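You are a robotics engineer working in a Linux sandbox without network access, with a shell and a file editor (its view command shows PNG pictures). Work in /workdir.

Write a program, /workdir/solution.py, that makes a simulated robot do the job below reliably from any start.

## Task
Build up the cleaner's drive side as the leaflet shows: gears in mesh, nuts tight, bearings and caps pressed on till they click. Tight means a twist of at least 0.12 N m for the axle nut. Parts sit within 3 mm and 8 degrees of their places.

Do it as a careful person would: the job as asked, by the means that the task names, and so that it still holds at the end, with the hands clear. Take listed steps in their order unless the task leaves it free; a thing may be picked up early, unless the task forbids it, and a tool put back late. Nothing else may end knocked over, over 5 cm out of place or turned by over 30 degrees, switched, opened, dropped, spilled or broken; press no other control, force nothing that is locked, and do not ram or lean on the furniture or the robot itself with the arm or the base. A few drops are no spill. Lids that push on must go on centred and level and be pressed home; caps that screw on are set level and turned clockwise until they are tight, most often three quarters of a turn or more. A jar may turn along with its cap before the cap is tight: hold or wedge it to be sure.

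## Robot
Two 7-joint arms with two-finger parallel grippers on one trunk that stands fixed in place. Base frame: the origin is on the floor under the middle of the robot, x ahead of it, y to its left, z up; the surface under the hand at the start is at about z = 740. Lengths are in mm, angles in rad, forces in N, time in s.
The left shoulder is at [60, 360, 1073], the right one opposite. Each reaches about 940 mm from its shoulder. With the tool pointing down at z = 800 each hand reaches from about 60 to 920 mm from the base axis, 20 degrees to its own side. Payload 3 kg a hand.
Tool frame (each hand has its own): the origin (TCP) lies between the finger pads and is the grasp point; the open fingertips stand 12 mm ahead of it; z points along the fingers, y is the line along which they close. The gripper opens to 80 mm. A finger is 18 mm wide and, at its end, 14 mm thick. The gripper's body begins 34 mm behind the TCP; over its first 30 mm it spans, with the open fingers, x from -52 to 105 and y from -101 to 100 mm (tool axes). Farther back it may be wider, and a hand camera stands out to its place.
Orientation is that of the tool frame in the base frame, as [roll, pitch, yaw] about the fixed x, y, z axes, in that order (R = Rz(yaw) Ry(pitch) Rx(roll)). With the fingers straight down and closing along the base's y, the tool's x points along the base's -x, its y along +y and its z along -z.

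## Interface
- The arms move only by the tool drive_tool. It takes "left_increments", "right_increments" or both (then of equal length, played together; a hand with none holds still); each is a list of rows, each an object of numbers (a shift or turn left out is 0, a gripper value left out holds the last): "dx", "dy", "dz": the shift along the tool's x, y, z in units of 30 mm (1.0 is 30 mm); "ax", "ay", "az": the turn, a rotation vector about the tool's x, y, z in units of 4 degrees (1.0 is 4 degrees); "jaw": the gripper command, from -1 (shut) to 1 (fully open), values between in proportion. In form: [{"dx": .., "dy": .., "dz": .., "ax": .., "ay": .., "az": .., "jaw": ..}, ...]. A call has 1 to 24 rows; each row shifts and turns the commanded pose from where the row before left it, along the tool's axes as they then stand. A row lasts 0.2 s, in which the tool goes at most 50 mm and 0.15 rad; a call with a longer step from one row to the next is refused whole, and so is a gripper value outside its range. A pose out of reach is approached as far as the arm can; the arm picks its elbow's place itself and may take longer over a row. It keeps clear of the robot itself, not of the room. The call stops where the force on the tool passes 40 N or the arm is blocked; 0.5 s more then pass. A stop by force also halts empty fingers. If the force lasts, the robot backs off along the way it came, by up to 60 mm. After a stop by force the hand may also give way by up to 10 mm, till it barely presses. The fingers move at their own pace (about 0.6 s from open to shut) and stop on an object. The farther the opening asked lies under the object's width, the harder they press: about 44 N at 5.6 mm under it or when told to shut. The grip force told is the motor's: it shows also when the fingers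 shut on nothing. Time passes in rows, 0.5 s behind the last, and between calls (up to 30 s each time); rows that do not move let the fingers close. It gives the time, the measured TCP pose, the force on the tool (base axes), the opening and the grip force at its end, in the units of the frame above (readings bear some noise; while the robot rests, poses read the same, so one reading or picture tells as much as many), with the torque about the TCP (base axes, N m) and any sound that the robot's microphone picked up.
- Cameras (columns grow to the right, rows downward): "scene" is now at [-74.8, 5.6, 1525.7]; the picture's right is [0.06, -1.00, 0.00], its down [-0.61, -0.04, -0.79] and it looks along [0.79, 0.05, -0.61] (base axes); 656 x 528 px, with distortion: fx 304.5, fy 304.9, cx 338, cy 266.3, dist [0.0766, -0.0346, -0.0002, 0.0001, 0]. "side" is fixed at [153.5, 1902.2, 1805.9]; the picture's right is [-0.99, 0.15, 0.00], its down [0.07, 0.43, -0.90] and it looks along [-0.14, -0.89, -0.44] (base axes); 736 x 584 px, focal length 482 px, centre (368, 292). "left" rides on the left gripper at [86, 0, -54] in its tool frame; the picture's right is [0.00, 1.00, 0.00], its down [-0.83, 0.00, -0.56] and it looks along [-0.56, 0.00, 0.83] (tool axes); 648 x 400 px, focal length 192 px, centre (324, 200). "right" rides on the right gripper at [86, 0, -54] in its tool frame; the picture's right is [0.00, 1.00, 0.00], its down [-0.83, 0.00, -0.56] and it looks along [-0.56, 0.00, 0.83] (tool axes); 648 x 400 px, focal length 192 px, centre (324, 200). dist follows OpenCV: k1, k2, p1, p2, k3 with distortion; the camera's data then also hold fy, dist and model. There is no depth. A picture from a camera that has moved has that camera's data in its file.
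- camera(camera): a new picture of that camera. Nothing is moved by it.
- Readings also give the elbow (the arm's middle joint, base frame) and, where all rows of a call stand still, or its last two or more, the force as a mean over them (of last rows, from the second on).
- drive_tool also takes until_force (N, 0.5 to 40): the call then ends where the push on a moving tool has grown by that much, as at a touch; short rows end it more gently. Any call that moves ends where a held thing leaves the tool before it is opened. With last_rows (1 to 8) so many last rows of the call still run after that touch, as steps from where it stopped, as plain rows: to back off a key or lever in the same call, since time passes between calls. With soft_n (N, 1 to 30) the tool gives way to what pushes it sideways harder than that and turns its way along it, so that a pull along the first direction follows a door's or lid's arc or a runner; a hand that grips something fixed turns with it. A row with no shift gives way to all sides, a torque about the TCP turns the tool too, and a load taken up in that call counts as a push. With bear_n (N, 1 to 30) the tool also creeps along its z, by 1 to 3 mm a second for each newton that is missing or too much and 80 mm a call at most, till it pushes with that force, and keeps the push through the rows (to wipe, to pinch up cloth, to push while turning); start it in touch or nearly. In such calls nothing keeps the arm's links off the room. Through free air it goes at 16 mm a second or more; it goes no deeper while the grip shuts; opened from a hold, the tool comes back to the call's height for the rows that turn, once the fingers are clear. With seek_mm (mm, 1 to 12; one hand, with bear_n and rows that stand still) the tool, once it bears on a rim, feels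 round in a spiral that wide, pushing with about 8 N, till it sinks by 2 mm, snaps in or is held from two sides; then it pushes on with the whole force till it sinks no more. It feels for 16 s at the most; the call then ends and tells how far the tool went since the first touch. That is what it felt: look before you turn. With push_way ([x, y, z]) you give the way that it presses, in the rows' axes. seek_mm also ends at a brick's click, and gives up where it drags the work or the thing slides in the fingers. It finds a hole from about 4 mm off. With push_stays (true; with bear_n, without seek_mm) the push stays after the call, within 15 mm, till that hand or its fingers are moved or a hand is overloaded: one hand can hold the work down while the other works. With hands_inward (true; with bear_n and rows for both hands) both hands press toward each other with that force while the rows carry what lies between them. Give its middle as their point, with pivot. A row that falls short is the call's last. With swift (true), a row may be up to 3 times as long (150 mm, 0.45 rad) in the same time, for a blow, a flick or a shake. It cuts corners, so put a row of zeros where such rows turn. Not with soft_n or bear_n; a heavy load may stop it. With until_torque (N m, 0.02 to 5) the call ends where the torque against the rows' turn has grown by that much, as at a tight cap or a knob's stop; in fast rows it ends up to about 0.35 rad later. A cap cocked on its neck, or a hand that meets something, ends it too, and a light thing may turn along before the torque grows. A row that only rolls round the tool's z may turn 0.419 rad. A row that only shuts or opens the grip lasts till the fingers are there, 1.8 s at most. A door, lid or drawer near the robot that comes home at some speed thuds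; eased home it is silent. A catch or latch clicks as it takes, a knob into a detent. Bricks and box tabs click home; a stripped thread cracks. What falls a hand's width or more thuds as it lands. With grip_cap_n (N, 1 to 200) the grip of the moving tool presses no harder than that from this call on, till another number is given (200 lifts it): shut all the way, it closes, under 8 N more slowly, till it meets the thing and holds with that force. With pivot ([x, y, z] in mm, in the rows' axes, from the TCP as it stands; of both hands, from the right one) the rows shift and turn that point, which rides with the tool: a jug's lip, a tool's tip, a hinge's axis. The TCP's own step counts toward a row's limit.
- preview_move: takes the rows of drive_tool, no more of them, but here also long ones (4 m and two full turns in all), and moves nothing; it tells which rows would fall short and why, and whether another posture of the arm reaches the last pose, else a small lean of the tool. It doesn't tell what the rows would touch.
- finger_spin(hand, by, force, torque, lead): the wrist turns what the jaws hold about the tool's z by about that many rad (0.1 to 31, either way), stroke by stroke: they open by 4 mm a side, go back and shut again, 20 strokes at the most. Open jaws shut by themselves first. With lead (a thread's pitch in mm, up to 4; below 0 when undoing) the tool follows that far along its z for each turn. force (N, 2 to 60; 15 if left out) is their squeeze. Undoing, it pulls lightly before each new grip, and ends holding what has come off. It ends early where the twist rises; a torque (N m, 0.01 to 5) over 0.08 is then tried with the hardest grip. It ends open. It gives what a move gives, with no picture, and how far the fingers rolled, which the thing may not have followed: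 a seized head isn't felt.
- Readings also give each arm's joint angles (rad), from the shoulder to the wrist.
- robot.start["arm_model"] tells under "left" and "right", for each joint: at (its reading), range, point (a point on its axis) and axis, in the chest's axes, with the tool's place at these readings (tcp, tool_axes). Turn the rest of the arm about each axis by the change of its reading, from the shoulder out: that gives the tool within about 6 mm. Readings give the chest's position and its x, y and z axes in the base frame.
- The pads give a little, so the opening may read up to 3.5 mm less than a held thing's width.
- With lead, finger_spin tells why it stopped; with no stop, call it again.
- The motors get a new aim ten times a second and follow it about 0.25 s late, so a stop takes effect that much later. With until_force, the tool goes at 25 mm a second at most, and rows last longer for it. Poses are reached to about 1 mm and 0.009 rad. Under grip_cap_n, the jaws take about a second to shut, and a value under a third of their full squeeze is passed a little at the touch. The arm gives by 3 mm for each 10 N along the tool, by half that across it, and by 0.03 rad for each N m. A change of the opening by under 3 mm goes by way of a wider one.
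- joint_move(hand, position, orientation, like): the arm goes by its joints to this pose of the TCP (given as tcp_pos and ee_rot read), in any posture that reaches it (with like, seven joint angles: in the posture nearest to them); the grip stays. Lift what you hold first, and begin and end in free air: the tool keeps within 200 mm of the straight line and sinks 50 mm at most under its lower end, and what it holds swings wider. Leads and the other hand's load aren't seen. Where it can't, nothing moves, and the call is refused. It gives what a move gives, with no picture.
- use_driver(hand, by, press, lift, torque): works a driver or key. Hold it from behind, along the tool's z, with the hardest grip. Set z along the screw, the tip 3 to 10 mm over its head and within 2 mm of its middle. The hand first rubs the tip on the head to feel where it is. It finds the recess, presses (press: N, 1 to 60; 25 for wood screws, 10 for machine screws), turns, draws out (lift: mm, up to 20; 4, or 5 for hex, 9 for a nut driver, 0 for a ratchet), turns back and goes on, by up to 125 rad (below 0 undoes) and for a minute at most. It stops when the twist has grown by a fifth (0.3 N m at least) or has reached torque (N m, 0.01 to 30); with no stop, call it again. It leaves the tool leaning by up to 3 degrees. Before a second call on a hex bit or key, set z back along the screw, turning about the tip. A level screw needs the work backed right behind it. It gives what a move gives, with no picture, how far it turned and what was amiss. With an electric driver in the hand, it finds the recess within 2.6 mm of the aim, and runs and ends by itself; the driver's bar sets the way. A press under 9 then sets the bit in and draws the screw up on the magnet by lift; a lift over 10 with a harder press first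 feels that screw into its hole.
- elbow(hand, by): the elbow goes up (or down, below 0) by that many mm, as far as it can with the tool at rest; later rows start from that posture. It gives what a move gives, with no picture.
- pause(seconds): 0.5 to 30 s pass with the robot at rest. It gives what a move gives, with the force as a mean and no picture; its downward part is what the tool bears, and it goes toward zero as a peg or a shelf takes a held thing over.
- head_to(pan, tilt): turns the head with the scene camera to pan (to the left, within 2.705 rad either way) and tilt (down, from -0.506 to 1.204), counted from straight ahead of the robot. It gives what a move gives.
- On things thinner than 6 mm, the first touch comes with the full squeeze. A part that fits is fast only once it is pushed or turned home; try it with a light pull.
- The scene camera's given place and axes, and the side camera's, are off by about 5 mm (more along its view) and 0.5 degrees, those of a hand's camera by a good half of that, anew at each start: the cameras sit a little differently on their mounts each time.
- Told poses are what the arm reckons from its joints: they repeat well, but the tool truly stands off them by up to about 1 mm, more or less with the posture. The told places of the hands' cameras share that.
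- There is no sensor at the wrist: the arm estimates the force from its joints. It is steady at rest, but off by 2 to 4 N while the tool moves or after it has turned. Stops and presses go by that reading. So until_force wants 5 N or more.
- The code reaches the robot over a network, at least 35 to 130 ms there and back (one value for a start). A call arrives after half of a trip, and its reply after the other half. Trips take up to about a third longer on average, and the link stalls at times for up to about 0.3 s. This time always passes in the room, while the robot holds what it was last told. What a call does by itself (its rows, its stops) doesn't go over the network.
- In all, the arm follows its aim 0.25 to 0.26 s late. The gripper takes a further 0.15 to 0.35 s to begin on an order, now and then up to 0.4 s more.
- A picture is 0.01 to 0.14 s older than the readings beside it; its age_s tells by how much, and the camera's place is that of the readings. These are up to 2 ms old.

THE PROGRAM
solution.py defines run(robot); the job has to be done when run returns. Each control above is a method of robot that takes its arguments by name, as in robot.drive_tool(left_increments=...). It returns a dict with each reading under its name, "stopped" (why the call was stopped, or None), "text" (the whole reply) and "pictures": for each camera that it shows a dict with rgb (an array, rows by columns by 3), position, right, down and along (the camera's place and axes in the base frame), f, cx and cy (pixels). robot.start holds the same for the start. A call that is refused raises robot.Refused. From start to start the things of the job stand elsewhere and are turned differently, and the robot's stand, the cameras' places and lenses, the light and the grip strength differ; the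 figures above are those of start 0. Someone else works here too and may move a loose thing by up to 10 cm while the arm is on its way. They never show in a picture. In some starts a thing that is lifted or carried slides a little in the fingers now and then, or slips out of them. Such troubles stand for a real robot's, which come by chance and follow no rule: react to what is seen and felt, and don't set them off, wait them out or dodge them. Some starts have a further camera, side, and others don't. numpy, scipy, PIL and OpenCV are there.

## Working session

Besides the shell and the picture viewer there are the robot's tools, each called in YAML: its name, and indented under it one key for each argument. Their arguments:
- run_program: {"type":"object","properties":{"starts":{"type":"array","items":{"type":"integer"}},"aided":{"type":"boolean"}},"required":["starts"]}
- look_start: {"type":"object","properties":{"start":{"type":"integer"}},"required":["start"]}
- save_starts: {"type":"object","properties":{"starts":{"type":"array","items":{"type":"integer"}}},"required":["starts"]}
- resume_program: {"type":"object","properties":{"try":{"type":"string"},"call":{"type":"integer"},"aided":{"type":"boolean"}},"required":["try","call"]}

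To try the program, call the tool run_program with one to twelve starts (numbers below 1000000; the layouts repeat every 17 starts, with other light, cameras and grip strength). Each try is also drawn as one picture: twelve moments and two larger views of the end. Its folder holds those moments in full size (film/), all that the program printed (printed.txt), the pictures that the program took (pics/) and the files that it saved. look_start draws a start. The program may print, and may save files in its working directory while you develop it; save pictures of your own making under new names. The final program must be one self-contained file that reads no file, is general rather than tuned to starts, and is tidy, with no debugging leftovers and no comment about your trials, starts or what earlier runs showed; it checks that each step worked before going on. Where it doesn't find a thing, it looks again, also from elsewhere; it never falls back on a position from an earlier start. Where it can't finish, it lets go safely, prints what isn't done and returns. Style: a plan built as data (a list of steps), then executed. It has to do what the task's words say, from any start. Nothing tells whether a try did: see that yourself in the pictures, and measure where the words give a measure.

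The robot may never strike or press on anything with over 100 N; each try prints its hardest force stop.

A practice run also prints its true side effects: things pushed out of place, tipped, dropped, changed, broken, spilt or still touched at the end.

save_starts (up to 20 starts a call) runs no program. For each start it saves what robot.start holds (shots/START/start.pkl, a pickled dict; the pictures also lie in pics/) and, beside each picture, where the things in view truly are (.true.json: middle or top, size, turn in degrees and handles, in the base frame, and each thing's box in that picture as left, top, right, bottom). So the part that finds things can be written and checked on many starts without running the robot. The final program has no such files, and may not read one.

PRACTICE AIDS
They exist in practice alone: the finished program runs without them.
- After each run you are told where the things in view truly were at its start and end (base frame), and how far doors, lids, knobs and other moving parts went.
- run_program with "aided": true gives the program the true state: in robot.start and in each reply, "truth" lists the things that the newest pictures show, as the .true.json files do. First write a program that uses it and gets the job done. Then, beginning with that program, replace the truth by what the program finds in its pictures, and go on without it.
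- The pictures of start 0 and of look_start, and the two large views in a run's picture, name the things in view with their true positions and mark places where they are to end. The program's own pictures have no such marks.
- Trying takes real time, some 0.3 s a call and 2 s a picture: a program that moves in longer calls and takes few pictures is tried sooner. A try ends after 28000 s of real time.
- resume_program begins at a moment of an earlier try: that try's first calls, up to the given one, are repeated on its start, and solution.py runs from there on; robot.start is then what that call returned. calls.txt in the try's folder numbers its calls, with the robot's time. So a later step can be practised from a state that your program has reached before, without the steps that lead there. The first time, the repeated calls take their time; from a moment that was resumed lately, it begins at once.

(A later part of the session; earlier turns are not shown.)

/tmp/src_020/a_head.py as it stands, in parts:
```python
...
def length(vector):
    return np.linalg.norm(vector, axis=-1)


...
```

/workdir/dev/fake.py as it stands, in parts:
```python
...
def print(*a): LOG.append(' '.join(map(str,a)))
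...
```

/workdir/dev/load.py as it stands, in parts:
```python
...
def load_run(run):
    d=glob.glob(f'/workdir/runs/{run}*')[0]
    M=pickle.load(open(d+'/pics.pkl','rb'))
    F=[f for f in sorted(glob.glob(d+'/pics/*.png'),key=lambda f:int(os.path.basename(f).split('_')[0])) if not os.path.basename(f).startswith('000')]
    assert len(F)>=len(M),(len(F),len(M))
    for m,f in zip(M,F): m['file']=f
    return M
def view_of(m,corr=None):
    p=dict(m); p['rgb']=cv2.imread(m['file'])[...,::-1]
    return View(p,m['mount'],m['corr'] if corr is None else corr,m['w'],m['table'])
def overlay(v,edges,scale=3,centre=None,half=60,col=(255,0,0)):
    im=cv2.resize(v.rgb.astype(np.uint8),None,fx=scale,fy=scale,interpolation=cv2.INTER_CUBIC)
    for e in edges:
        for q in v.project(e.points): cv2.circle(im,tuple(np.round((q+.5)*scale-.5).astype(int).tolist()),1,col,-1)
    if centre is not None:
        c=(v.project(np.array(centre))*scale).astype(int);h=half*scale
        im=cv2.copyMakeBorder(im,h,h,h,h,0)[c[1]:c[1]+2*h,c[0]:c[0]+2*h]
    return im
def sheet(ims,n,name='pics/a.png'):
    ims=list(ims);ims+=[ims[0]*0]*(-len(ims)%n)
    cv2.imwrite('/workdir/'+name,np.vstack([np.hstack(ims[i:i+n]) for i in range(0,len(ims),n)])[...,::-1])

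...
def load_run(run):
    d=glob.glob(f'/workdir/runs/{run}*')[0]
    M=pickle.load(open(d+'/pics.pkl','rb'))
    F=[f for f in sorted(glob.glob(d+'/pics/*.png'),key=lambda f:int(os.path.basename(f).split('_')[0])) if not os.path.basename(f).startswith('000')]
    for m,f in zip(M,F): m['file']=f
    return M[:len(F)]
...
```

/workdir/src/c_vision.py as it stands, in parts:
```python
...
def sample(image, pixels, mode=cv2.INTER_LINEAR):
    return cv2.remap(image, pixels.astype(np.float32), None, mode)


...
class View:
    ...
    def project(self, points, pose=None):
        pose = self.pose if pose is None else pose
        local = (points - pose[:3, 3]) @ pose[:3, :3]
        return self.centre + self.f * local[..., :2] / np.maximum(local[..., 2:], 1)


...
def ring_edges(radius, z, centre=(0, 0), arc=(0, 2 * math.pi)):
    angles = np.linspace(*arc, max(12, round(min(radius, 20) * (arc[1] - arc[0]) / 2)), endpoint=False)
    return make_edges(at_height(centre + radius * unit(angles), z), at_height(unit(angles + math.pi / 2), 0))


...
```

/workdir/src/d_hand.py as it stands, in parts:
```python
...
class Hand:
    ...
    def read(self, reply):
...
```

```bash
cd /workdir && ls runs | tr '\n' ' '; echo; cat dev/sum.sh dev/log.sh; cat dev/shim.py; cat dev/resume.py; cat dev/load.py; cat dev/inj.py dev/drop1.py
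```

```text
002_start1 003_start0 004_start0 005_start0 006_start0 007_start0 008_start0 009_start0 009_start11 009_start13 009_start5 010_start5 011_start0 011_start1 011_start11 011_start13 011_start16 011_start3 011_start8 012_start0 013_start0 014_start0 015_start0 016_start7 017_start0 017_start11 017_start13 017_start5 017_start6 017_start8 018_start13 018_start5 018_start6 018_start7 019_start0 019_start11 019_start13 019_start5 019_start6 019_start7 020_start103 020_start104 020_start105 020_start106 020_start110 020_start111 020_start112 020_start114 020_start116 020_start117 021_start200 021_start201 021_start202 021_start203 021_start204 021_start208 021_start209 021_start212 022_start218 022_start219 022_start220 022_start225 022_start226 022_start229 
#!/bin/bash
# sum.sh RUN : troubles per start
for d in /workdir/runs/$1_start*; do echo "--- ${d##*/} $(tail -1 $d/log.txt | cut -c1-60) seeks $(grep -c seek_mm $d/log.txt) sags $(awk '/^  sag/&&$2>2.3{printf "%s ",$2}' $d/log.txt) OOR $(grep -c 'out of reach' $d/log.txt) stops $(grep -c 'passed its limit' $d/log.txt)"
grep -E "trying again|^==|left the fingers" $d/log.txt | grep -B1 -E "trying again|left the fingers" | grep -v '^--' | sed -E 's/: trying again//; s/^== //; s/ t ([0-9]+)\..*/ @\1:/; s/ at \(/(/; s/ do / /' | cut -c1-70 | awk '{printf "%s ", $0} END {if(NR)print ""}' | cut -c1-${2:-700}; done
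#!/bin/bash
# log.sh run start [width]
f=runs/$1_start$2/log.txt; [ -f $f ] || f=runs/$1_start$2/printed.txt
grep -vE "^    [lr] [0-9.]+ .* w [0-9.]+ *$|^  pic |^  seen|^  lined|^  holds|^  stock" $f | sed -E 's/ +/ /g; s/([0-9]\.[0-9]{2})[0-9]+/\1/g; s/stopped in row ([0-9]+) \((left|right) hand\): the force on the tool changed.*got/TOUCH\1/' | sed -E 's/ q \[[^]]*\]//; s/\(1 is at the shoulder\)//; s/hand out of reach, approached as far as the arm can/OOR/' | cut -c1-${3:-200}
import pickle, builtins, traceback
np.set_printoptions(suppress=True,linewidth=200,precision=2)
PICS=[]; TRUTH=[None]
def print(*a):
    with open('log.txt','a') as f: builtins.print(*a,file=f)
    if a and isinstance(a[0],str) and a[0].startswith(('Not done','The drive')): builtins.print(a[0][:110])
def extra(reply):
    return ' | '.join(l for l in reply['text'].split('\n') if l and not re.match(r'(clock|left_|right_|chest|head pan|right joints|left joints|stops so far)',l))[:420]
def keep(hand,picture):
    import sys
    f=sys._getframe(2)
    d=dict(picture); d['rgb']=None
    pl=BUILDER[0].place if BUILDER else None
    d.update(side=hand.side,mount=hand.told_mount,corr=hand.correction.copy(),w=hand.width,table=hand.table,clock=hand.reply['clock'],who=f.f_code.co_name+'<'+f.f_back.f_code.co_name,
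      load=hand.load and (hand.load.part.name,hand.load.placement.copy()),frame=pl and pl.frame,fitted=pl and [PLAN.index(s) for s in pl.fitted])
    d['truth']=TRUTH[0]; d['loose']=pl and [(p.name,p.xy,p.yaw,p.score) for p in pl.loose]
    PICS.append(d); print('  pic',len(PICS)-1,d['who'])
    pickle.dump(PICS,open('pics.pkl','wb'))

STATES=[]; BUILDER=[]
def mark(b,action,args):
    BUILDER[:]=[b]
    print('==',len(STATES),action.__name__,*args,'t',max(h.reply['clock'] for h in b.hands))
    STATES.append(dict(what=(action.__name__,str(args[0]) if args else ''),clock=max(h.reply['clock'] for h in b.hands),table=b.place.table,frame=b.place.frame,back=b.place.back,extent=b.place.extent,
        loose=[(p.name,p.xy,p.yaw,p.score) for p in b.place.loose],fitted=[PLAN.index(s) for s in b.place.fitted],
        hands=[dict(pose=h.pose,aim=h.aim,correction=h.correction,middle=h.middle,told_mount=h.told_mount,table=h.table,shoulder=h.shoulder,yaw_range=h.yaw_range,
                    _load=h.load and (h.load.part.name,h.load.placement,h.load.width,h.load.pitch)) for h in b.hands]))
    pickle.dump(STATES,open('states.pkl','wb'))

def restored(robot,S):
    """a Builder in the state S"""
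    class Fake:
        start=dict(robot.start)
    Fake.start.update({'arm_model':{s:{'point':[[0,0,0]],'range':[[0,1]]*7} for s in('left','right')},'chest position':[0,0,0],
        'pictures':{s:dict(position=[0,0,0],right=[1,0,0],down=[0,1,0],along=[0,0,1]) for s in('left','right')}})
    b=Builder(Fake); P=b.place; b.oriented=True
    P.table,P.frame,P.back,P.extent=S['table'],S['frame'],S['back'],S['extent']
    P.loose=[Part(*p) for p in S['loose']]; P.fitted=[PLAN[i] for i in S['fitted']]; b.done=list(P.fitted)
    for h,d in zip(b.hands,S['hands']):
        d=dict(d); L=d.pop('_load',None); h.__dict__.update(d); h.robot=robot
        if L: h.load=Load(Part(L[0],np.zeros(2),0,1),*L[1:])
    BUILDER[:]=[b]
    return b
# resume.py RUN STATE [extra.py] : builds solution.py for resume_program; prints try and call
import sys,glob,pickle,base64,subprocess,os
d=glob.glob(f'/workdir/runs/{sys.argv[1]}*')[0]; S=pickle.load(open(d+'/states.pkl','rb'))[int(sys.argv[2])]
calls=[l.split() for l in open(d+'/calls.txt')]
n=[c[0] for c in calls if c[3]!='camera' and float(c[1])<=S['clock']+0.051][-1]
body='''
STATE=pickle.loads(__import__('base64').b64decode(%r))
def run(robot):
    builder=restored(robot,STATE)
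    builder.get_bearings=lambda:None
    builder.build()
'''%base64.b64encode(pickle.dumps(S))
if len(sys.argv)>3: body+=open(sys.argv[3]).read()
open('/tmp/res_extra.py','w').write(body)
subprocess.run(['python3','/workdir/build.py','dev','/tmp/res_extra.py'])
print(os.path.basename(d),'call',n,S['what'],S['clock'],[c for c in calls if c[0]==n])
import glob,pickle,time,sys,os
_src=''.join(open(f).read() for f in sorted(glob.glob('/workdir/src/*.py')))
exec(compile(_src,'solution','exec'))
np.set_printoptions(suppress=True,linewidth=200,precision=2)
NAMES={'white pinion':'pinion','large idler gear':'large gear','small idler gear':'small gear','axle spacer':'spacer','drive wheel':'wheel','bumper roller':'roller','gear cover':'cover','sealed bearing':'bearing','axle nut':'nut','push cap':'cap','cleaner side frame':'frame'}
def mount_of(start,side):
    st=pickle.load(open(f'/workdir/shots/{start%17}/start.pkl','rb'))
    T=rigid(st[side+'_tcp_pos'],Rotation.from_euler('xyz',st[side+'_ee_rot']).as_matrix())
    return np.linalg.inv(T)@camera_pose(st['pictures'][side])
def surveys():
    for f in sorted(glob.glob('/workdir/runs/01[01]*/survey.pkl')):
        s=int(f.split('start')[1].split('/')[0]);P,T=pickle.load(open(f,'rb'))
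        yield s,P,T

def load_run(run):
    d=glob.glob(f'/workdir/runs/{run}*')[0]
    M=pickle.load(open(d+'/pics.pkl','rb'))
    F=[f for f in sorted(glob.glob(d+'/pics/*.png'),key=lambda f:int(os.path.basename(f).split('_')[0])) if not os.path.basename(f).startswith('000')]
    assert len(F)>=len(M),(len(F),len(M))
    for m,f in zip(M,F): m['file']=f
    return M
def view_of(m,corr=None):
    p=dict(m); p['rgb']=cv2.imread(m['file'])[...,::-1]
    return View(p,m['mount'],m['corr'] if corr is None else corr,m['w'],m['table'])
def overlay(v,edges,scale=3,centre=None,half=60,col=(255,0,0)):
    im=cv2.resize(v.rgb.astype(np.uint8),None,fx=scale,fy=scale,interpolation=cv2.INTER_CUBIC)
    for e in edges:
        for q in v.project(e.points): cv2.circle(im,tuple(np.round((q+.5)*scale-.5).astype(int).tolist()),1,col,-1)
    if centre is not None:
        c=(v.project(np.array(centre))*scale).astype(int);h=half*scale
        im=cv2.copyMakeBorder(im,h,h,h,h,0)[c[1]:c[1]+2*h,c[0]:c[0]+2*h]
    return im
def sheet(ims,n,name='pics/a.png'):
    ims=list(ims);ims+=[ims[0]*0]*(-len(ims)%n)
    cv2.imwrite('/workdir/'+name,np.vstack([np.hstack(ims[i:i+n]) for i in range(0,len(ims),n)])[...,::-1])

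def state_of(run,i):
    d=glob.glob(f'/workdir/runs/{run}*')[0]; s=int(d.split('start')[1].split('_')[0])
    S=pickle.load(open(d+'/states.pkl','rb'))[i]
    class R: start=pickle.load(open(f'/workdir/shots/{s%17}/start.pkl','rb'))
    b=Builder(R); P=b.place; b.oriented=True
    P.table,P.frame,P.back,P.extent=S['table'],S['frame'],S['back'],S['extent']
    P.loose=[Part(*p) for p in S['loose']]; P.fitted=[PLAN[i] for i in S['fitted']]
    for h,d in zip(b.hands,S['hands']):
        d=dict(d); d.pop('_load',None); h.__dict__.update(d)
    return b

def draw_place(P,name=None,extra=[],s=0.75):
    im=np.full((int(640*s),int(1400*s),3),255,np.uint8)
    def px(xy): xy=np.atleast_2d(xy); return np.column_stack([(700-xy[:,1])*s,(1080-xy[:,0])*s]).round().astype(np.int32)
    cv2.polylines(im,[px(P.frame_corners())],True,(0,0,255),2)
    if P.extent is not None: cv2.polylines(im,[px(P.extent)],True,(0,160,0),1)
    if P.back is not None: cv2.polylines(im,[px(np.column_stack(P.back[::-1]))],False,(160,0,160),1)
    for x,y,t,r in P.cylinders(): cv2.circle(im,tuple(px([x,y])[0].tolist()),int(r*s),(0,0,0),1)
    for p in P.loose: cv2.putText(im,p.name[:3],tuple((px(p.xy)[0]+(8,0)).tolist()),0,0.4,(200,0,0))
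    for sg in (1,-1):
        cv2.circle(im,tuple(px([60,360*sg])[0].tolist()),int((math.sqrt(700**2-114**2)+88)*s),(150,150,150),1)
    for e in extra: cv2.circle(im,tuple(px(e)[0].tolist()),2,(255,0,0),-1)
    if name: cv2.imwrite('/workdir/'+name,im[...,::-1])
    return im

def load_run(run):
    d=glob.glob(f'/workdir/runs/{run}*')[0]
    M=pickle.load(open(d+'/pics.pkl','rb'))
    F=[f for f in sorted(glob.glob(d+'/pics/*.png'),key=lambda f:int(os.path.basename(f).split('_')[0])) if not os.path.basename(f).startswith('000')]
    for m,f in zip(M,F): m['file']=f
    return M[:len(F)]
def all_runs(*pats):
    return [os.path.basename(d) for p in pats for d in sorted(glob.glob(f'/workdir/runs/{p}*')) if os.path.exists(d+'/pics.pkl')]
# fault injection: opens the fingers in mid carry
import random
INJ=dict(armed=False,where=None)
_drive=Hand.drive
def drive(self,rows,**o):
    if INJ['armed'] and self.load and len(rows)>6 and not o:
        INJ['armed']=False
        k=RND.randint(1,max(2,min(len(rows)-3,16)))
        rows=[dict(r) for r in rows[:k+3]]
        rows[k-1]['jaw']=min(1,(self.width+12)/40-1); rows[-1]['jaw']=-1
        rows+=[{}]*3
        try: _drive(self,rows)
        finally: self.settle(); INJ['where']=self.position.copy(); print('INJECTED drop at',self.position-(0,0,self.table),'row',k)
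    return _drive(self,rows,**o)
Hand.drive=drive
def spy(robot):
    cam=robot.camera
    class R:
        def __getattr__(s,k): return getattr(robot,k)
        def camera(s,**a):
            r=cam(**a); TRUTH[0]=r.get('truth'); return r
    return R()
def run(robot):
    global RND
    seed=int(abs(robot.start['right_tcp_pos'][0]*977+robot.start['left_tcp_pos'][1]*131+robot.start['pictures']['scene']['f']*1e4))
    RND=random.Random(seed); first=RND.choice([0,0,2,5,7,7,9,9,11,13,14,14])
    print('FIRST',first)
    b=Builder(spy(robot))
    if not all(b.attempt(a) for a in (b.withdraw,b.get_bearings,b.bring_frame,b.fetch_far_parts)): return
    for i,step in enumerate(PLAN):
        if i>=first:
            INJ.update(armed=False,where=None)
            def drop():
                hand=b.take_for(step); INJ['armed']=True
                try:
                    pose=b.station_pose(hand,step); b.look_at(hand,pose[:2],step.entry,pose[3])
                except Missing: pass
                INJ['armed']=False
                b.free_hands()
                if INJ['where'] is None: return
                xy=INJ['where'][:2]
                for turn in (1,0.5,0,-0.5):
                    b.look_at(hand,xy,40,hand.heading(xy)-hand.sign*turn*math.pi,80)
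                print('TRUTH',step.name,[t for t in (TRUTH[0] or []) if step.name.split()[-1] in t['name'] and length(np.array(t['centre'][:2])-xy)<150])
                b.take_stock(b.survey_views())
            if not b.attempt(drop): return
            need=sum(s.name==step.name for s in PLAN[i:])
            if sum(p.name==step.name for p in b.place.loose)<need:
                mark(b,b.do,(step,)); print('Not done: stray',step.name); print('Not done: stray '+step.name); return
        if not b.attempt(b.do,step): print('Not done: '+str(step)); return
    b.attempt(b.withdraw); print('The drive side is built up.')
```

```bash
cd /workdir && for d in runs/0{15,16,17,18,19,20,21,22}_*; do f=$d/printed.txt; [ -f $f ] && echo "$d: $(grep -c slipped $f) slips; $(grep slipped $f | tr '\n' ';' | cut -c1-300)"; done; cat dev/fake.py; nproc; free -m
```

```text
runs/015_start0: 0 slips; 
runs/016_start7: 0 slips; 
runs/017_start0: 0 slips; 
runs/017_start11: 0 slips; 
runs/017_start13: 0 slips; 
runs/017_start5: 0 slips; 
runs/017_start6: 0 slips; 
runs/017_start8: 0 slips; 
runs/018_start13: 0 slips; 
runs/018_start5: 0 slips; 
runs/018_start6: 0 slips; 
runs/018_start7: 0 slips; 
runs/019_start0: 0 slips; 
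runs/019_start11: 0 slips; 
runs/019_start13: 0 slips; 
runs/019_start5: 0 slips; 
runs/019_start6: 0 slips; 
runs/019_start7: 0 slips; 
runs/020_start103: 0 slips; 
runs/020_start104: 0 slips; 
runs/020_start105: 0 slips; 
runs/020_start106: 0 slips; 
runs/020_start110: 0 slips; 
runs/020_start111: 0 slips; 
runs/020_start112: 0 slips; 
runs/020_start114: 0 slips; 
runs/020_start116: 0 slips; 
runs/020_start117: 0 slips; 
runs/021_start200: 0 slips; 
runs/021_start201: 0 slips; 
runs/021_start202: 0 slips; 
runs/021_start203: 0 slips; 
runs/021_start204: 0 slips; 
runs/021_start208: 0 slips; 
runs/021_start209: 0 slips; 
runs/021_start212: 0 slips; 
runs/022_start218: 0 slips; 
runs/022_start219: 0 slips; 
runs/022_start220: 0 slips; 
runs/022_start225: 0 slips; 
runs/022_start226: 0 slips; 
runs/022_start229: 0 slips; 
# offline kinematic stand-in: tests planning, row limits and path clearance on truth or random layouts
exec(open('/workdir/dev/load.py').read())
import json,builtins,random,traceback
LOG=[]
def print(*a): LOG.append(' '.join(map(str,a)))
def extra(r): return ''
def keep(*a): pass
def mark(b,action,args): LOG.append('== '+action.__name__+' '+' '.join(map(str,args)))
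class World(Workplace): pass
class Robot:
    class Refused(Exception): pass
    def __init__(s,start,W):
        s.start=start; s.W=W; s.clock=0; s.calls=0; s.hits=[]; s.carry=[]
        s.T={h:rigid(start[h+'_tcp_pos'],Rotation.from_euler('xyz',start[h+'_ee_rot']).as_matrix()) for h in('left','right')}
        s.w={'left':80.,'right':80.}; s.held={'left':None,'right':None}; s.B=None
    def reply(s,stopped=None,text=''):
        r=dict(clock=s.clock,stopped=stopped,text=text)
        for H in s.B.hands:
            h=H.side; T=s.T[h]; y=T[:3,1]
            yaw=H.pose[3]+wrap(math.atan2(-y[0],y[1])-H.pose[3])
            r.update({h+'_tcp_pos':T[:3,3].tolist(),h+'_ee_rot':Rotation.from_matrix(T[:3,:3]).as_euler('xyz').tolist(),h+'_width':s.w[h],
              h+'_joint angles':[0,0,0,0,0,0,H.sign*(yaw-H.heading(T[:3,3]))],h+'_wrist_force':[0,0,0]})
        return r
    def check(s,h,T,H):
        pts=hand_points(s.w[h])
        if s.held[h] and s.held[h][0]!='frame': pts=np.vstack([pts,apply(s.held[h][1],s.held[h][0].kind.hull)])
        P=apply(T,pts); g=np.maximum(*s.W.surroundings(P,s.W.cylinders())).min()
        g=min(g,P[:,2].min()-s.W.table)
        if g<0: s.hits.append((round(g,1),LOG[-1][:90]))
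    def drive_tool(s,left_increments=None,right_increments=None,**o):
        h,rows=('left',left_increments) if left_increments else ('right',right_increments)
        H=[x for x in s.B.hands if x.side==h][0]; W=s.W; s.calls+=1
        assert 1<=len(rows)<=24
        for i,r in enumerate(rows):
            v=np.array([r.get(k,0) for k in('dx','dy','dz','ax','ay','az')])
            if length(v[:3])*30>50 or math.radians(length(v[3:])*4)>0.15: raise AssertionError('row too long %d %s'%(i,v))
        for r in rows:
            v=np.array([r.get(k,0) for k in('dx','dy','dz','ax','ay','az')]); s.clock+=0.2
            if 'jaw' in r:
                w=(r['jaw']+1)*40; assert -1<=r['jaw']<=1
                if s.held[h] and w>s.w[h]:
                    part,rel=s.held[h]; s.held[h]=None
                    if part!='frame':
                        M=s.T[h]@rel; part.xy,part.yaw=M[:2,3],yaw_of(M)
                        st=[x for x in PLAN if x.name==part.name and x not in W.fitted and length(W.on_frame(x.place)-part.xy)<3]
                        if st: W.fitted.append(st[0])
                        else:
                            W.loose.append(part)
                            if abs(M[2,3]-W.table)>2 or not(520+part.kind.radius*.7<part.xy[0]): s.hits.append(('bad put',part.name,M[:3,3]))
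                    s.w[h]=w
                elif not s.held[h]:
                    p=s.T[h][:3,3]; near=[q for q in W.loose if length(q.xy-p[:2])<8 and p[2]-W.table<q.kind.height+12]
                    if w<1 and near:
                        q=near[0]; W.loose.remove(q); s.held[h]=(q,np.linalg.inv(s.T[h])@W.stand(q)); s.w[h]=q.kind.grip_width
                    elif w<1 and p[2]-W.table<45 and outside_frame(W.in_frame(p[:2]))<0 and not W.fitted:
                        s.held[h]=('frame',np.linalg.inv(s.T[h])@W.frame); s.w[h]-=FINGER_ROOM
                    else: s.w[h]=w
            for k in range(2):
                s.T[h]=s.T[h]@nudge(np.append(v[:3]*15,np.radians(v[3:]*2))) if k==0 else T0@nudge(np.append(v[:3]*30,np.radians(v[3:]*4)))
                if k==0: T0=s.T[h]@np.linalg.inv(nudge(np.append(v[:3]*15,np.radians(v[3:]*2))))
                if s.held[h] and s.held[h][0]=='frame': W.frame=s.T[h]@s.held[h][1]; W.frame=standing(W.frame[:2,3],W.table,yaw_of(W.frame))
                elif not o and length(v[:2])>0.05 and len(rows)>3: s.check(h,s.T[h],H)
            if s.held[h] and s.held[h][0]!='frame' and len(rows)>6 and not o: s.carry.append((s.T[h]@s.held[h][1])[2,3]-W.table)
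            if 'until_force' in o and not s.held[h] and s.w[h]<14:
                p=s.T[h][:3,3]; tops=[W.table]+[W.table+x.seat+KINDS[x.name].height for x in W.fitted if length(W.on_frame(x.place)-p[:2])<4]
                if p[2]<max(tops)+TIP_AT_TOUCH: s.T[h][2,3]=max(tops)+TIP_AT_TOUCH; return s.reply('touch')
        s.clock+=0.7
        return s.reply(text='heard: snap' if 'bear_n' in o else '')
    def finger_spin(s,hand,**k):
        s.drive_tool(**{hand+'_increments':[{'jaw':-0.1}]}); return s.reply('torque asked for')
class FB(Builder):
    def __init__(s,R):
        super().__init__(R); s.R=R; R.B=s
        for h in s.hands: h.look=lambda:None
    def copy(s,p): return Part(p.name,p.xy.copy(),p.yaw,1)
    def take_stock(s,views):
        P,W=s.place,s.R.W; P.loose=[s.copy(p) for p in W.loose]; P.back=W.back
        if not s.oriented:
            top=type('T',(),{})(); top.xy=grid(np.arange(470,1050,4),np.arange(-660,660,4)); top.tint=np.zeros((*top.xy.shape[:2],3))+(top.xy[...,:1]<521)*0.1
            P.mark_extent(top)
    def seek_frame(s,views): s.place.frame=s.R.W.frame.copy()
    def fit_frame(s,hand,view): s.place.frame=s.R.W.frame.copy()
    def examine(s,hand,part,yaw):
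        s.look_at(hand,part.xy,part.kind.face,yaw); return part
    def see_spacer(s,hand,step):
        hand.move(with_z(hand.pose, s.place.table + step.entry + TIP + 12), 20, 60); return 0,True
def fit_camera(views,frame): return np.zeros(6),frame,0.8 if abs(wrap(yaw_of(frame)-yaw_of(CUR.frame)))<1 else 0.5
def fit_fingers(v): return 0
class _V:
    tool=told=np.eye(4)
def sag_of(*a): return 0
def world(s):
    W=World(); T={}
    for f in glob.glob(f'/workdir/shots/{s%17}/pics/*.true.json'):
        for t in json.load(open(f))['things']: T[(t['name'],tuple(t['centre']))]=t
    for t in T.values():
        n=NAMES[t['name']];y=math.radians(t['yaw'])
        if n=='frame': W.frame=standing(t['centre'][:2],740,y)
        else: W.loose.append(Part(n,np.array(t['centre'][:2]),y+(math.pi/2 if n=='cover' else 0),1))
    rnd=np.random.default_rng(s); y0=W.frame[1,3]
    if s<17:
        for run in all_runs('019','020','021'):
            if int(run.split('start')[1])%17==s:
                for S in pickle.load(open(f'/workdir/runs/{run}/states.pkl','rb')):
                    if len(S['loose'])>=17 and length(S['frame'][:2,3]-W.frame[:2,3])<8:
                        caps=[Part(*p) for p in S['loose'] if p[0]=='cap'][:4]
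                        if len(caps)==4: W.loose=[p for p in W.loose if p.name!='cap']+caps; W.real=S['back']; break
    if s>=17:
        y0=rnd.uniform(-105,65); W.loose=[]
        W.frame=standing((rnd.uniform(735,860),y0),740,math.radians(rnd.choice([-90,-90,-90,90,180,0],p=[.3,.2,.2,.2,.05,.05])+rnd.uniform(-8,8)))
    for n in ['wheel','cover']+list(KINDS):
        while sum(p.name==n for p in W.loose)<KINDS[n].count:
            r=KINDS[n].radius; xy=np.array([rnd.uniform(530+r,min(955,990-r) if n=='wheel' else 935),y0+rnd.uniform(-440,470)])
            if max(length(xy-(60,g*360)) for g in(1,-1))<5000 and min(length(xy-(60,g*360)) for g in(1,-1))<(895 if n=='wheel' else 875) and outside_frame(W.in_frame(xy))>r+22 and all(length(xy-p.xy)>r+p.kind.radius+22 for p in W.loose):
                W.loose.append(Part(n,xy,rnd.uniform(-3,3),1))
    ys=np.arange(-660,660,4.); xs=np.where(abs(ys-y0+30)<230,975,1050.)
    for x,y,_,r in W.cylinders(): xs=np.where(abs(ys-y)<r+30,np.maximum(xs,x+r+ROOM),xs)
    W.back=getattr(W,'real',(ys,xs))
    return W
def one(s):
    global CUR
    LOG.clear(); CUR=W=world(s); R=Robot(pickle.load(open(f'/workdir/shots/{s%17}/start.pkl','rb')),W); b=FB(R); t=time.time()
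    for h in b.hands: h.look=_V
    try: b.build()
    except Exception: LOG.append(traceback.format_exc()[-600:])
    tr=[l for l in LOG if 'trying again' in l]
    builtins.print(s,'R' if hasattr(W,'real') else '',LOG[-1][:600 if 'File' in LOG[-1] else 50],'picks',sum(l.startswith('  pick') for l in LOG),'t',round(R.clock),'carry',np.percentile(R.carry or [0],[25,50,75]).round(),'hits',len(R.hits),sorted(R.hits,key=str)[-1:],sorted(set(t[:-14] for t in tr)),round(time.time()-t),flush=True)
    return b
if __name__=='__main__':
    for s in eval(sys.argv[1]): one(s)
2
               total        used        free      shared  buff/cache   available
Mem:            3984         350        3565          13         296        3634
Swap:              0           0           0
```

```bash
cd /workdir && for d in runs/0{17,18,19,20,21,22}_*; do f=$d/log.txt; [ -f $f ] && echo "${d##*/}: $(grep -c 'slipped\|left the fingers' $f)  $(grep  'slipped\|left the fingers' $f | sed 's/ from the fingers: trying again//; s/the //g' | tr '\n' ';' | cut -c1-200) END $(tail -1 $f | cut -c1-40) | $(grep -c 'not where it was' $f) moved"; done; ls runs/020_start103; tail -5 runs/020_start103/calls.txt
```

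```text
018_start13: 0   END Not done: wheel at (-90.9, 0); bearing a | 9 moved
018_start5: 0   END Not done: large gear at (-35.45, 0); whe | 0 moved
018_start6: 0   END Not done: wheel at (90.9, 0); wheel at ( | 0 moved
018_start7: 0   END Not done: roller at (163, 0); roller at  | 1 moved
019_start0: 2  wheel slipped;bearing slipped; END Not done: cap at (5, -42) | 1 moved
019_start11: 0   END The drive side is built up. | 0 moved
019_start13: 0   END The drive side is built up. | 1 moved
019_start5: 0   END Not done: wheel at (-90.9, 0); bearing a | 1 moved
019_start6: 0   END Not done: cap at (5, -42) | 0 moved
019_start7: 1  nut slipped; END The drive side is built up. | 0 moved
020_start103: 0   END The drive side is built up. | 0 moved
020_start104: 0   END The drive side is built up. | 0 moved
020_start105: 0   END The drive side is built up. | 1 moved
020_start106: 0   END   frame sought [842. -68.] 87.0 0.889676 | 0 moved
020_start110: 0   END   pic 47 survey_views<recover | 0 moved
020_start111: 0   END The drive side is built up. | 0 moved
020_start112: 0   END The drive side is built up. | 0 moved
020_start114: 0   END   pic 148 survey_views<take_for | 0 moved
020_start116: 0   END The drive side is built up. | 0 moved
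020_start117: 0   END The drive side is built up. | 1 moved
021_start200: 0   END a move was refused (row 3 steps farther  | 0 moved
021_start201: 0   END     r 281.2 [ 523.4 -342.3  200.7] [161. | 0 moved
021_start202: 0   END   frame sought [ 794. -112.] 87.0 0.6032 | 0 moved
021_start203: 0   END   gripped [-7.31 -0.81 15.76] 24.3 | 0 moved
021_start204: 0   END Not done: stray spacer | 0 moved
021_start208: 0   END a move was refused (row 3 steps farther  | 0 moved
021_start209: 0   END     l 457.5 [480.3 430.3 279.5] [0. 0.]  | 0 moved
021_start212: 0   END a move was refused (row 3 steps farther  | 0 moved
022_start218: 0   END Not done: stray pinion | 0 moved
022_start219: 0   END Not done: stray nut | 0 moved
022_start220: 0   END Not done: stray cap | 0 moved
022_start225: 0   END Not done: nut at (-90.9, 0) | 0 moved
022_start226: 3  wheel slipped;wheel slipped;wheel slipped; END Not done: wheel at (-90.9, 0) | 0 moved
022_start229: 0   END Not done: stray wheel | 2 moved
calls.txt
film
film.png
log.txt
pics
pics.pkl
printed.txt
solution.py
states.pkl
502 1441.8 s drive_tool
503 1443.2 s drive_tool
504 1444.5 s drive_tool
505 1450.1 s drive_tool
506 1451.7 s drive_tool
```

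```bash
cd /workdir && grep -hE -B2 'slipped|left the fingers' runs/0{17,18,19,20,21}_*/log.txt runs/022_start226/log.txt | sed -E 's/ +/ /g; s/ q \[[^]]*\]//; s/([0-9]\.[0-9])[0-9]+/\1/g' | cut -c1-260 | head -80
```

```text
 l 224.1 [840.2 236.5 61.8] [-157.1 -8. ] f [2.7, -1.2, -1.3] w 37.5 
 l 226.6 [809.2 200.2 58.0] [-157.1 -8. ] f [0.9, 1.4, -0.9] w 0.0 stopped in row 7 (left hand): the held thing left the tool; the commanded pose is now the measured one
the wheel slipped from the fingers: trying again
--
 l 299.4 [845.8 125. 27.4] [-210. -16.] f [0.1, -0.5, 1.4] w 24.5 
 l 302.8 [609.3 160. 26.6] [-210. -16.] f [-0.3, -1.0, 1.0] w 0.0 
the bearing slipped from the fingers: trying again
--
 station nut at (90.9, 0) 1.0 [732.0 -19.4 824.8 -1.2 0. ]
 r 542.9 [747.5 -73.5 162.5] [-74. 0.] f [0.6, 0.2, 0.3] w 0.0 heard: thud | stopped in row 13 (right hand): the held thing left the tool; the commanded pose is now the measured one
the nut slipped from the fingers: trying again
--
 station wheel at (90.9, 0) 0.0 [761.5 237.7 805.6 1.4 0. ]
 l 544.4 [777.8 337.8 101.1] [84.5 0. ] f [-2.4, -0.4, -0.8] w 0.0 stopped in row 8 (left hand): the held thing left the tool; the commanded pose is now the measured one
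the wheel slipped from the fingers: trying again
--
 gripped [ 0.3 -0.1 46.7] 38.2
 l 618.5 [800.4 413.8 60.9] [-55. 0.] f [-1.0, 2.8, 0.7] w 0.0 stopped in row 2 (left hand): the held thing left the tool; the commanded pose is now the measured one
the wheel slipped from the fingers: trying again
--
 station wheel at (-90.9, 0) 0.3 [744.6 57.7 805.6 0.6 0. ]
 l 766.6 [731.3 3.7 130.4] [34.4 0. ] f [3.6, 2.6, 0.9] w 0.0 stopped in row 12 (left hand): the held thing left the tool; the commanded pose is now the measured one
the wheel slipped from the fingers: trying againgrep: runs/017_*/log.txt: No such file or directory
```

```bash
cd /workdir
python3 - <<'E'
import pickle,numpy as np
np.set_printoptions(suppress=True,precision=2,linewidth=200)
st=pickle.load(open('shots/0/start.pkl','rb'))
print(st['arm_model']['left'])
E
for s in 218 219 220 225 226 229; do echo "--- $s"; grep -E "INJECTED|^TRUTH|FIRST" runs/022_start$s/log.txt | cut -c1-330 | tail -4; done
```

```text
{'at': [0.25883, -0.23562, 0.13073, 2.34537, 0.03456, 1.02887, 0.36861], 'range': [[-2.86234, 2.86234], [-1.72788, 1.72788], [-2.86234, 2.86234], [0.10472, 3.03687], [-2.86234, 2.86234], [-0.57596, 3.12414], [-3.64774, 2.07694]], 'point': [[60.0, 360.0, 0.0], [60.0, 360.0, 0.0], [-11.3, 378.9, 307.3], [62.8, 348.1, 326.4], [408.6, 211.8, 199.4], [408.6, 211.8, 199.4], [490.9, 180.2, 92.5]], 'axis': [[0.0, 0.0, -1.0], [0.256, 0.9667, 0.0], [0.2256, -0.0597, -0.9724], [0.3763, 0.926, 0.0304], [-0.8, 0.3082, 0.5147], [0.3599, 0.933, 0.0008], [-0.0014, -0.0003, 1.0]], 'slides': [False, False, False, False, False, False, False], 'tcp': [491.0, 180.2, -7.5], 'tool_axes': [[-1.0, -0.0005, -0.0014], [-0.0005, 1.0, 0.0003], [0.0014, 0.0003, -1.0]]}
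--- 218
INJECTED drop at [711.4 273.7  39.2] row 1
TRUTH spacer [{'name': 'axle spacer', 'centre': [701.0, 309.0, 744.0], 'size': [18.0, 18.0, 8.0], 'yaw': -58.0, 'tilt': 0, 'foot_top_z': [740.0, 748.0]}]
INJECTED drop at [764.6 -24.6  88.3] row 7
TRUTH pinion [{'name': 'white pinion', 'centre': [764.0, -37.0, 759.0], 'size': [34.0, 34.0, 12.0], 'yaw': -57.0, 'tilt': 172, 'foot_top_z': [750.0, 768.0]}]
--- 219
FIRST 9
INJECTED drop at [ 789.8 -222.8   84.5] row 11
TRUTH nut [{'name': 'axle nut', 'centre': [765.0, -295.0, 750.0], 'size': [28.0, 26.0, 15.0], 'yaw': 25.0, 'tilt': 28, 'foot_top_z': [735.0, 765.0]}]
--- 220
INJECTED drop at [ 793.6 -286.7   40.3] row 2
TRUTH cap [{'name': 'push cap', 'centre': [830.0, -308.0, 746.0], 'size': [17.0, 17.0, 12.0], 'yaw': -60.0, 'tilt': 0, 'foot_top_z': [740.0, 752.0]}]
INJECTED drop at [708.8 194.9 105.9] row 6
TRUTH cap []
--- 225
INJECTED drop at [ 778.9 -215.8  127.2] row 7
TRUTH nut [{'name': 'axle nut', 'centre': [793.0, -298.0, 747.0], 'size': [28.0, 26.0, 15.0], 'yaw': 156.0, 'tilt': 180, 'foot_top_z': [740.0, 755.0]}]
INJECTED drop at [ 775.  -213.8   78.2] row 3
TRUTH nut [{'name': 'axle nut', 'centre': [727.0, -205.0, 812.0], 'size': [28.0, 26.0, 15.0], 'yaw': 25.0, 'tilt': 0, 'foot_top_z': [805.0, 820.0]}, {'name': 'axle nut', 'centre': [804.0, -286.0, 747.0], 'size': [28.0, 26.0, 15.0], 'yaw': -63.0, 'tilt': 180, 'foot_top_z': [740.0, 755.0]}]
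--- 226
FIRST 7
--- 229
FIRST 5
INJECTED drop at [773.4 -66.  144.5] row 5
TRUTH wheel [{'name': 'drive wheel', 'centre': [767.0, -126.0, 770.0], 'size': [92.0, 92.0, 43.0], 'yaw': -97.0, 'tilt': 17, 'foot_top_z': [732.0, 808.0]}]
```

```bash
cd /workdir && cat > dev/t1.py <<'E'
exec(open('/workdir/dev/load.py').read())
ims=[]
def crop(m,c,half=30,s=4):
    v=view_of(m); d=length(v.eye-c); 
    return cv2.resize(overlay(v,[],s,c,half),(240,240))
for run,name,pred in (('022_start225','axle nut',lambda t:t['tilt']>170),('022_start219','axle nut',lambda t:t['tilt']>20),('022_start220','push cap',lambda t:t['tilt']>20),('022_start218','white pinion',lambda t:t['tilt']>20)):
    M=load_run(run); out=[]
    for i,m in enumerate(M):
        for t in m['truth'] or []:
            if t['name']==name and pred(t):
                v=view_of(m); d=length(v.eye-t['centre'])
                if d<200 and len(out)<5 and (not out or i-out[-1]>0): out.append(i); ims.append(crop(m,np.array(t['centre']))); print(run,i,m['who'],t['centre'],t['tilt'],round(d))
    ims+=[ims[0]*0]*(5-len(out))
sheet(ims,5)
E
python3 dev/t1.py
```

```text
022_start225 54 look_at<drop [793.0, -298.0, 747.0] 180 197Traceback (most recent call last):
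  File "/workdir/dev/t1.py", line 12, in <module>
    if d<200 and len(out)<5 and (not out or i-out[-1]>0): out.append(i); ims.append(crop(m,np.array(t['centre']))); print(run,i,m['who'],t['centre'],t['tilt'],round(d))
                                                                                    ~~~~^^^^^^^^^^^^^^^^^^^^^^^^^
  File "/workdir/dev/t1.py", line 5, in crop
    return cv2.resize(overlay(v,[],s,c,half),(240,240))
           ~~~~~~~~~~^^^^^^^^^^^^^^^^^^^^^^^^^^^^^^^^^^
cv2.error: OpenCV(4.12.0) /io/opencv/modules/imgproc/src/resize.cpp:4208: error: (-215:Assertion failed) !ssize.empty() in function 'resize'
```

View /workdir/pics/a.png

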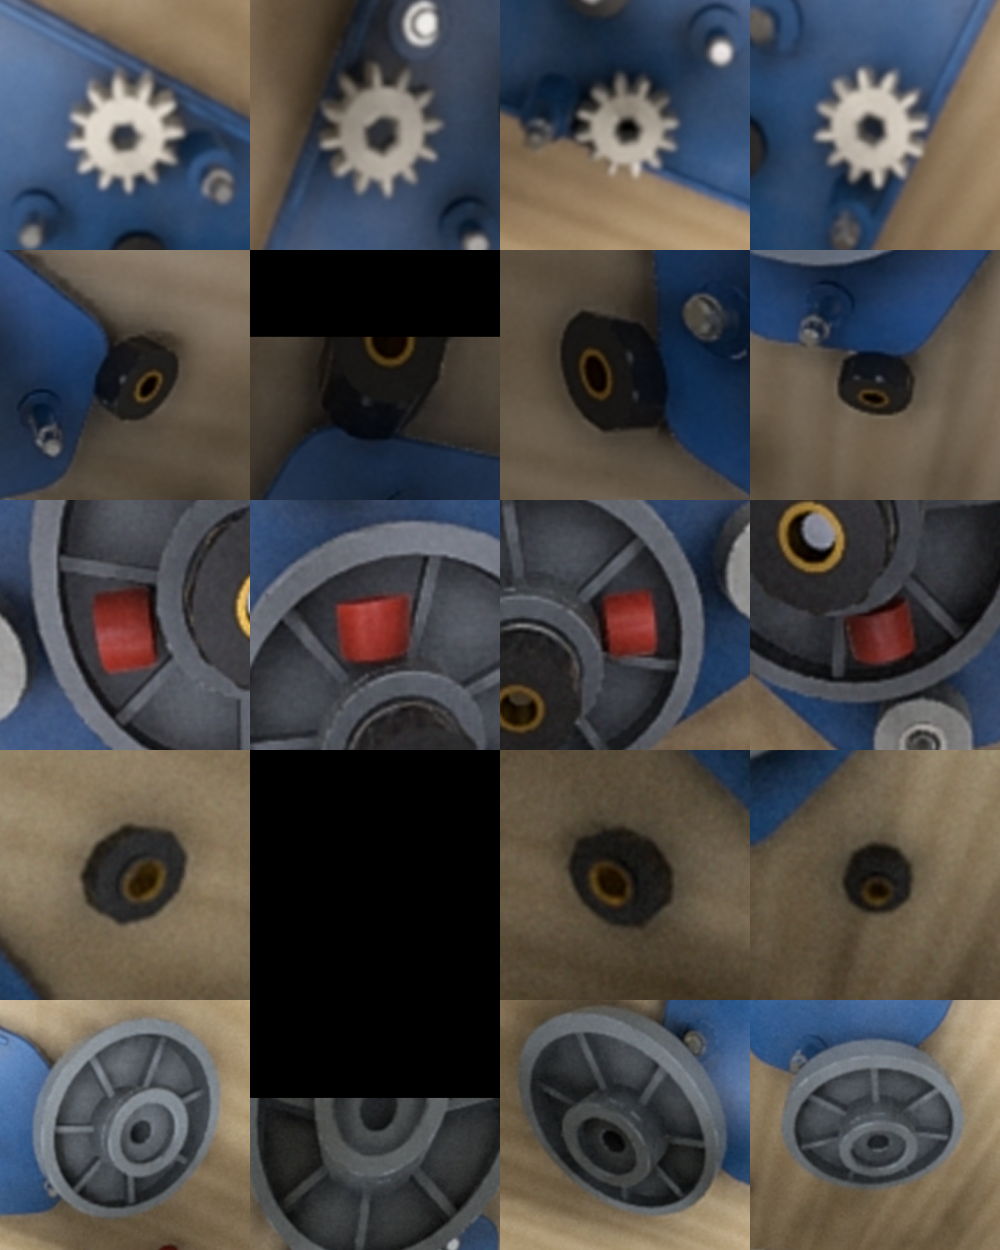

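```bash
cd /workdir && cat > dev/t1.py <<'E'
exec(open('/workdir/dev/load.py').read())
ims=[]
M=load_run('022_start225')
def crop(v,c,edges,half=24,s=8):
    return cv2.resize(overlay(v,edges,s,c,half),(250,250))
for pred in (lambda t:t['tilt']>170,lambda t:t['tilt']<5 and t['centre'][2]<760):
    n=0; seen=[]
    for i,m in enumerate(M):
        for t in m['truth'] or []:
            if t['name']=='axle nut' and pred(t) and n<8:
                v=view_of(m); c=np.array(t['centre']); d=length(v.eye-c); q=v.project(c)
                key=tuple(((v.eye-c)/25).round())
                if d<210 and 30<q[0]<618 and 30<q[1]<370 and sample(v.clear,q[None,None])[0,0]>.9 and key not in seen:
                    seen.append(key); n+=1
                    e=[ring_edges(5.7,755,c[:2]),ring_edges(13.5,755,c[:2]),ring_edges(13.5,740,c[:2])]
                    v.rgb=(v.rgb*1.6).clip(0,255)
                    ims.append(crop(v,c,e)); print(i,m['who'],t['centre'],t['tilt'],(v.eye-c).round())
    ims+=[ims[0]*0]*(8-n)
sheet(ims,4)
E
python3 dev/t1.py
```

```text
54 look_at<drop [793.0, -298.0, 747.0] 180 [ 18.  87. 176.]
56 look_at<drop [793.0, -298.0, 747.0] 180 [-49.  76. 176.]
66 look_at<examine [793.0, -298.0, 747.0] 180 [ 32.  -9. 152.]
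67 look_at<mount [671.0, -195.0, 860.0] 180 [ 87. -12.  61.]
69 look_at<hand_over_place [725.0, -200.0, 812.0] 180 [  0.  30. 143.]
72 mount<do [726.0, -203.0, 829.0] 179 [88.  3. 60.]
147 look_at<drop [804.0, -286.0, 747.0] 180 [  2.  78. 176.]
150 look_at<drop [804.0, -286.0, 747.0] 180 [-35. 103. 177.]
23 look_at<examine [887.0, -447.0, 747.0] 0 [ 31.  -9. 151.]
26 mount<do [729.0, -380.0, 747.0] 0 [ 79. 130. 142.]
41 look_at<examine [729.0, -380.0, 747.0] 0 [ 86. -23. 169.]
47 look_at<examine [729.0, -380.0, 747.0] 0 [-99. -40. 145.]
53 look_at<examine [729.0, -380.0, 747.0] 0 [-29.  10. 151.]
```

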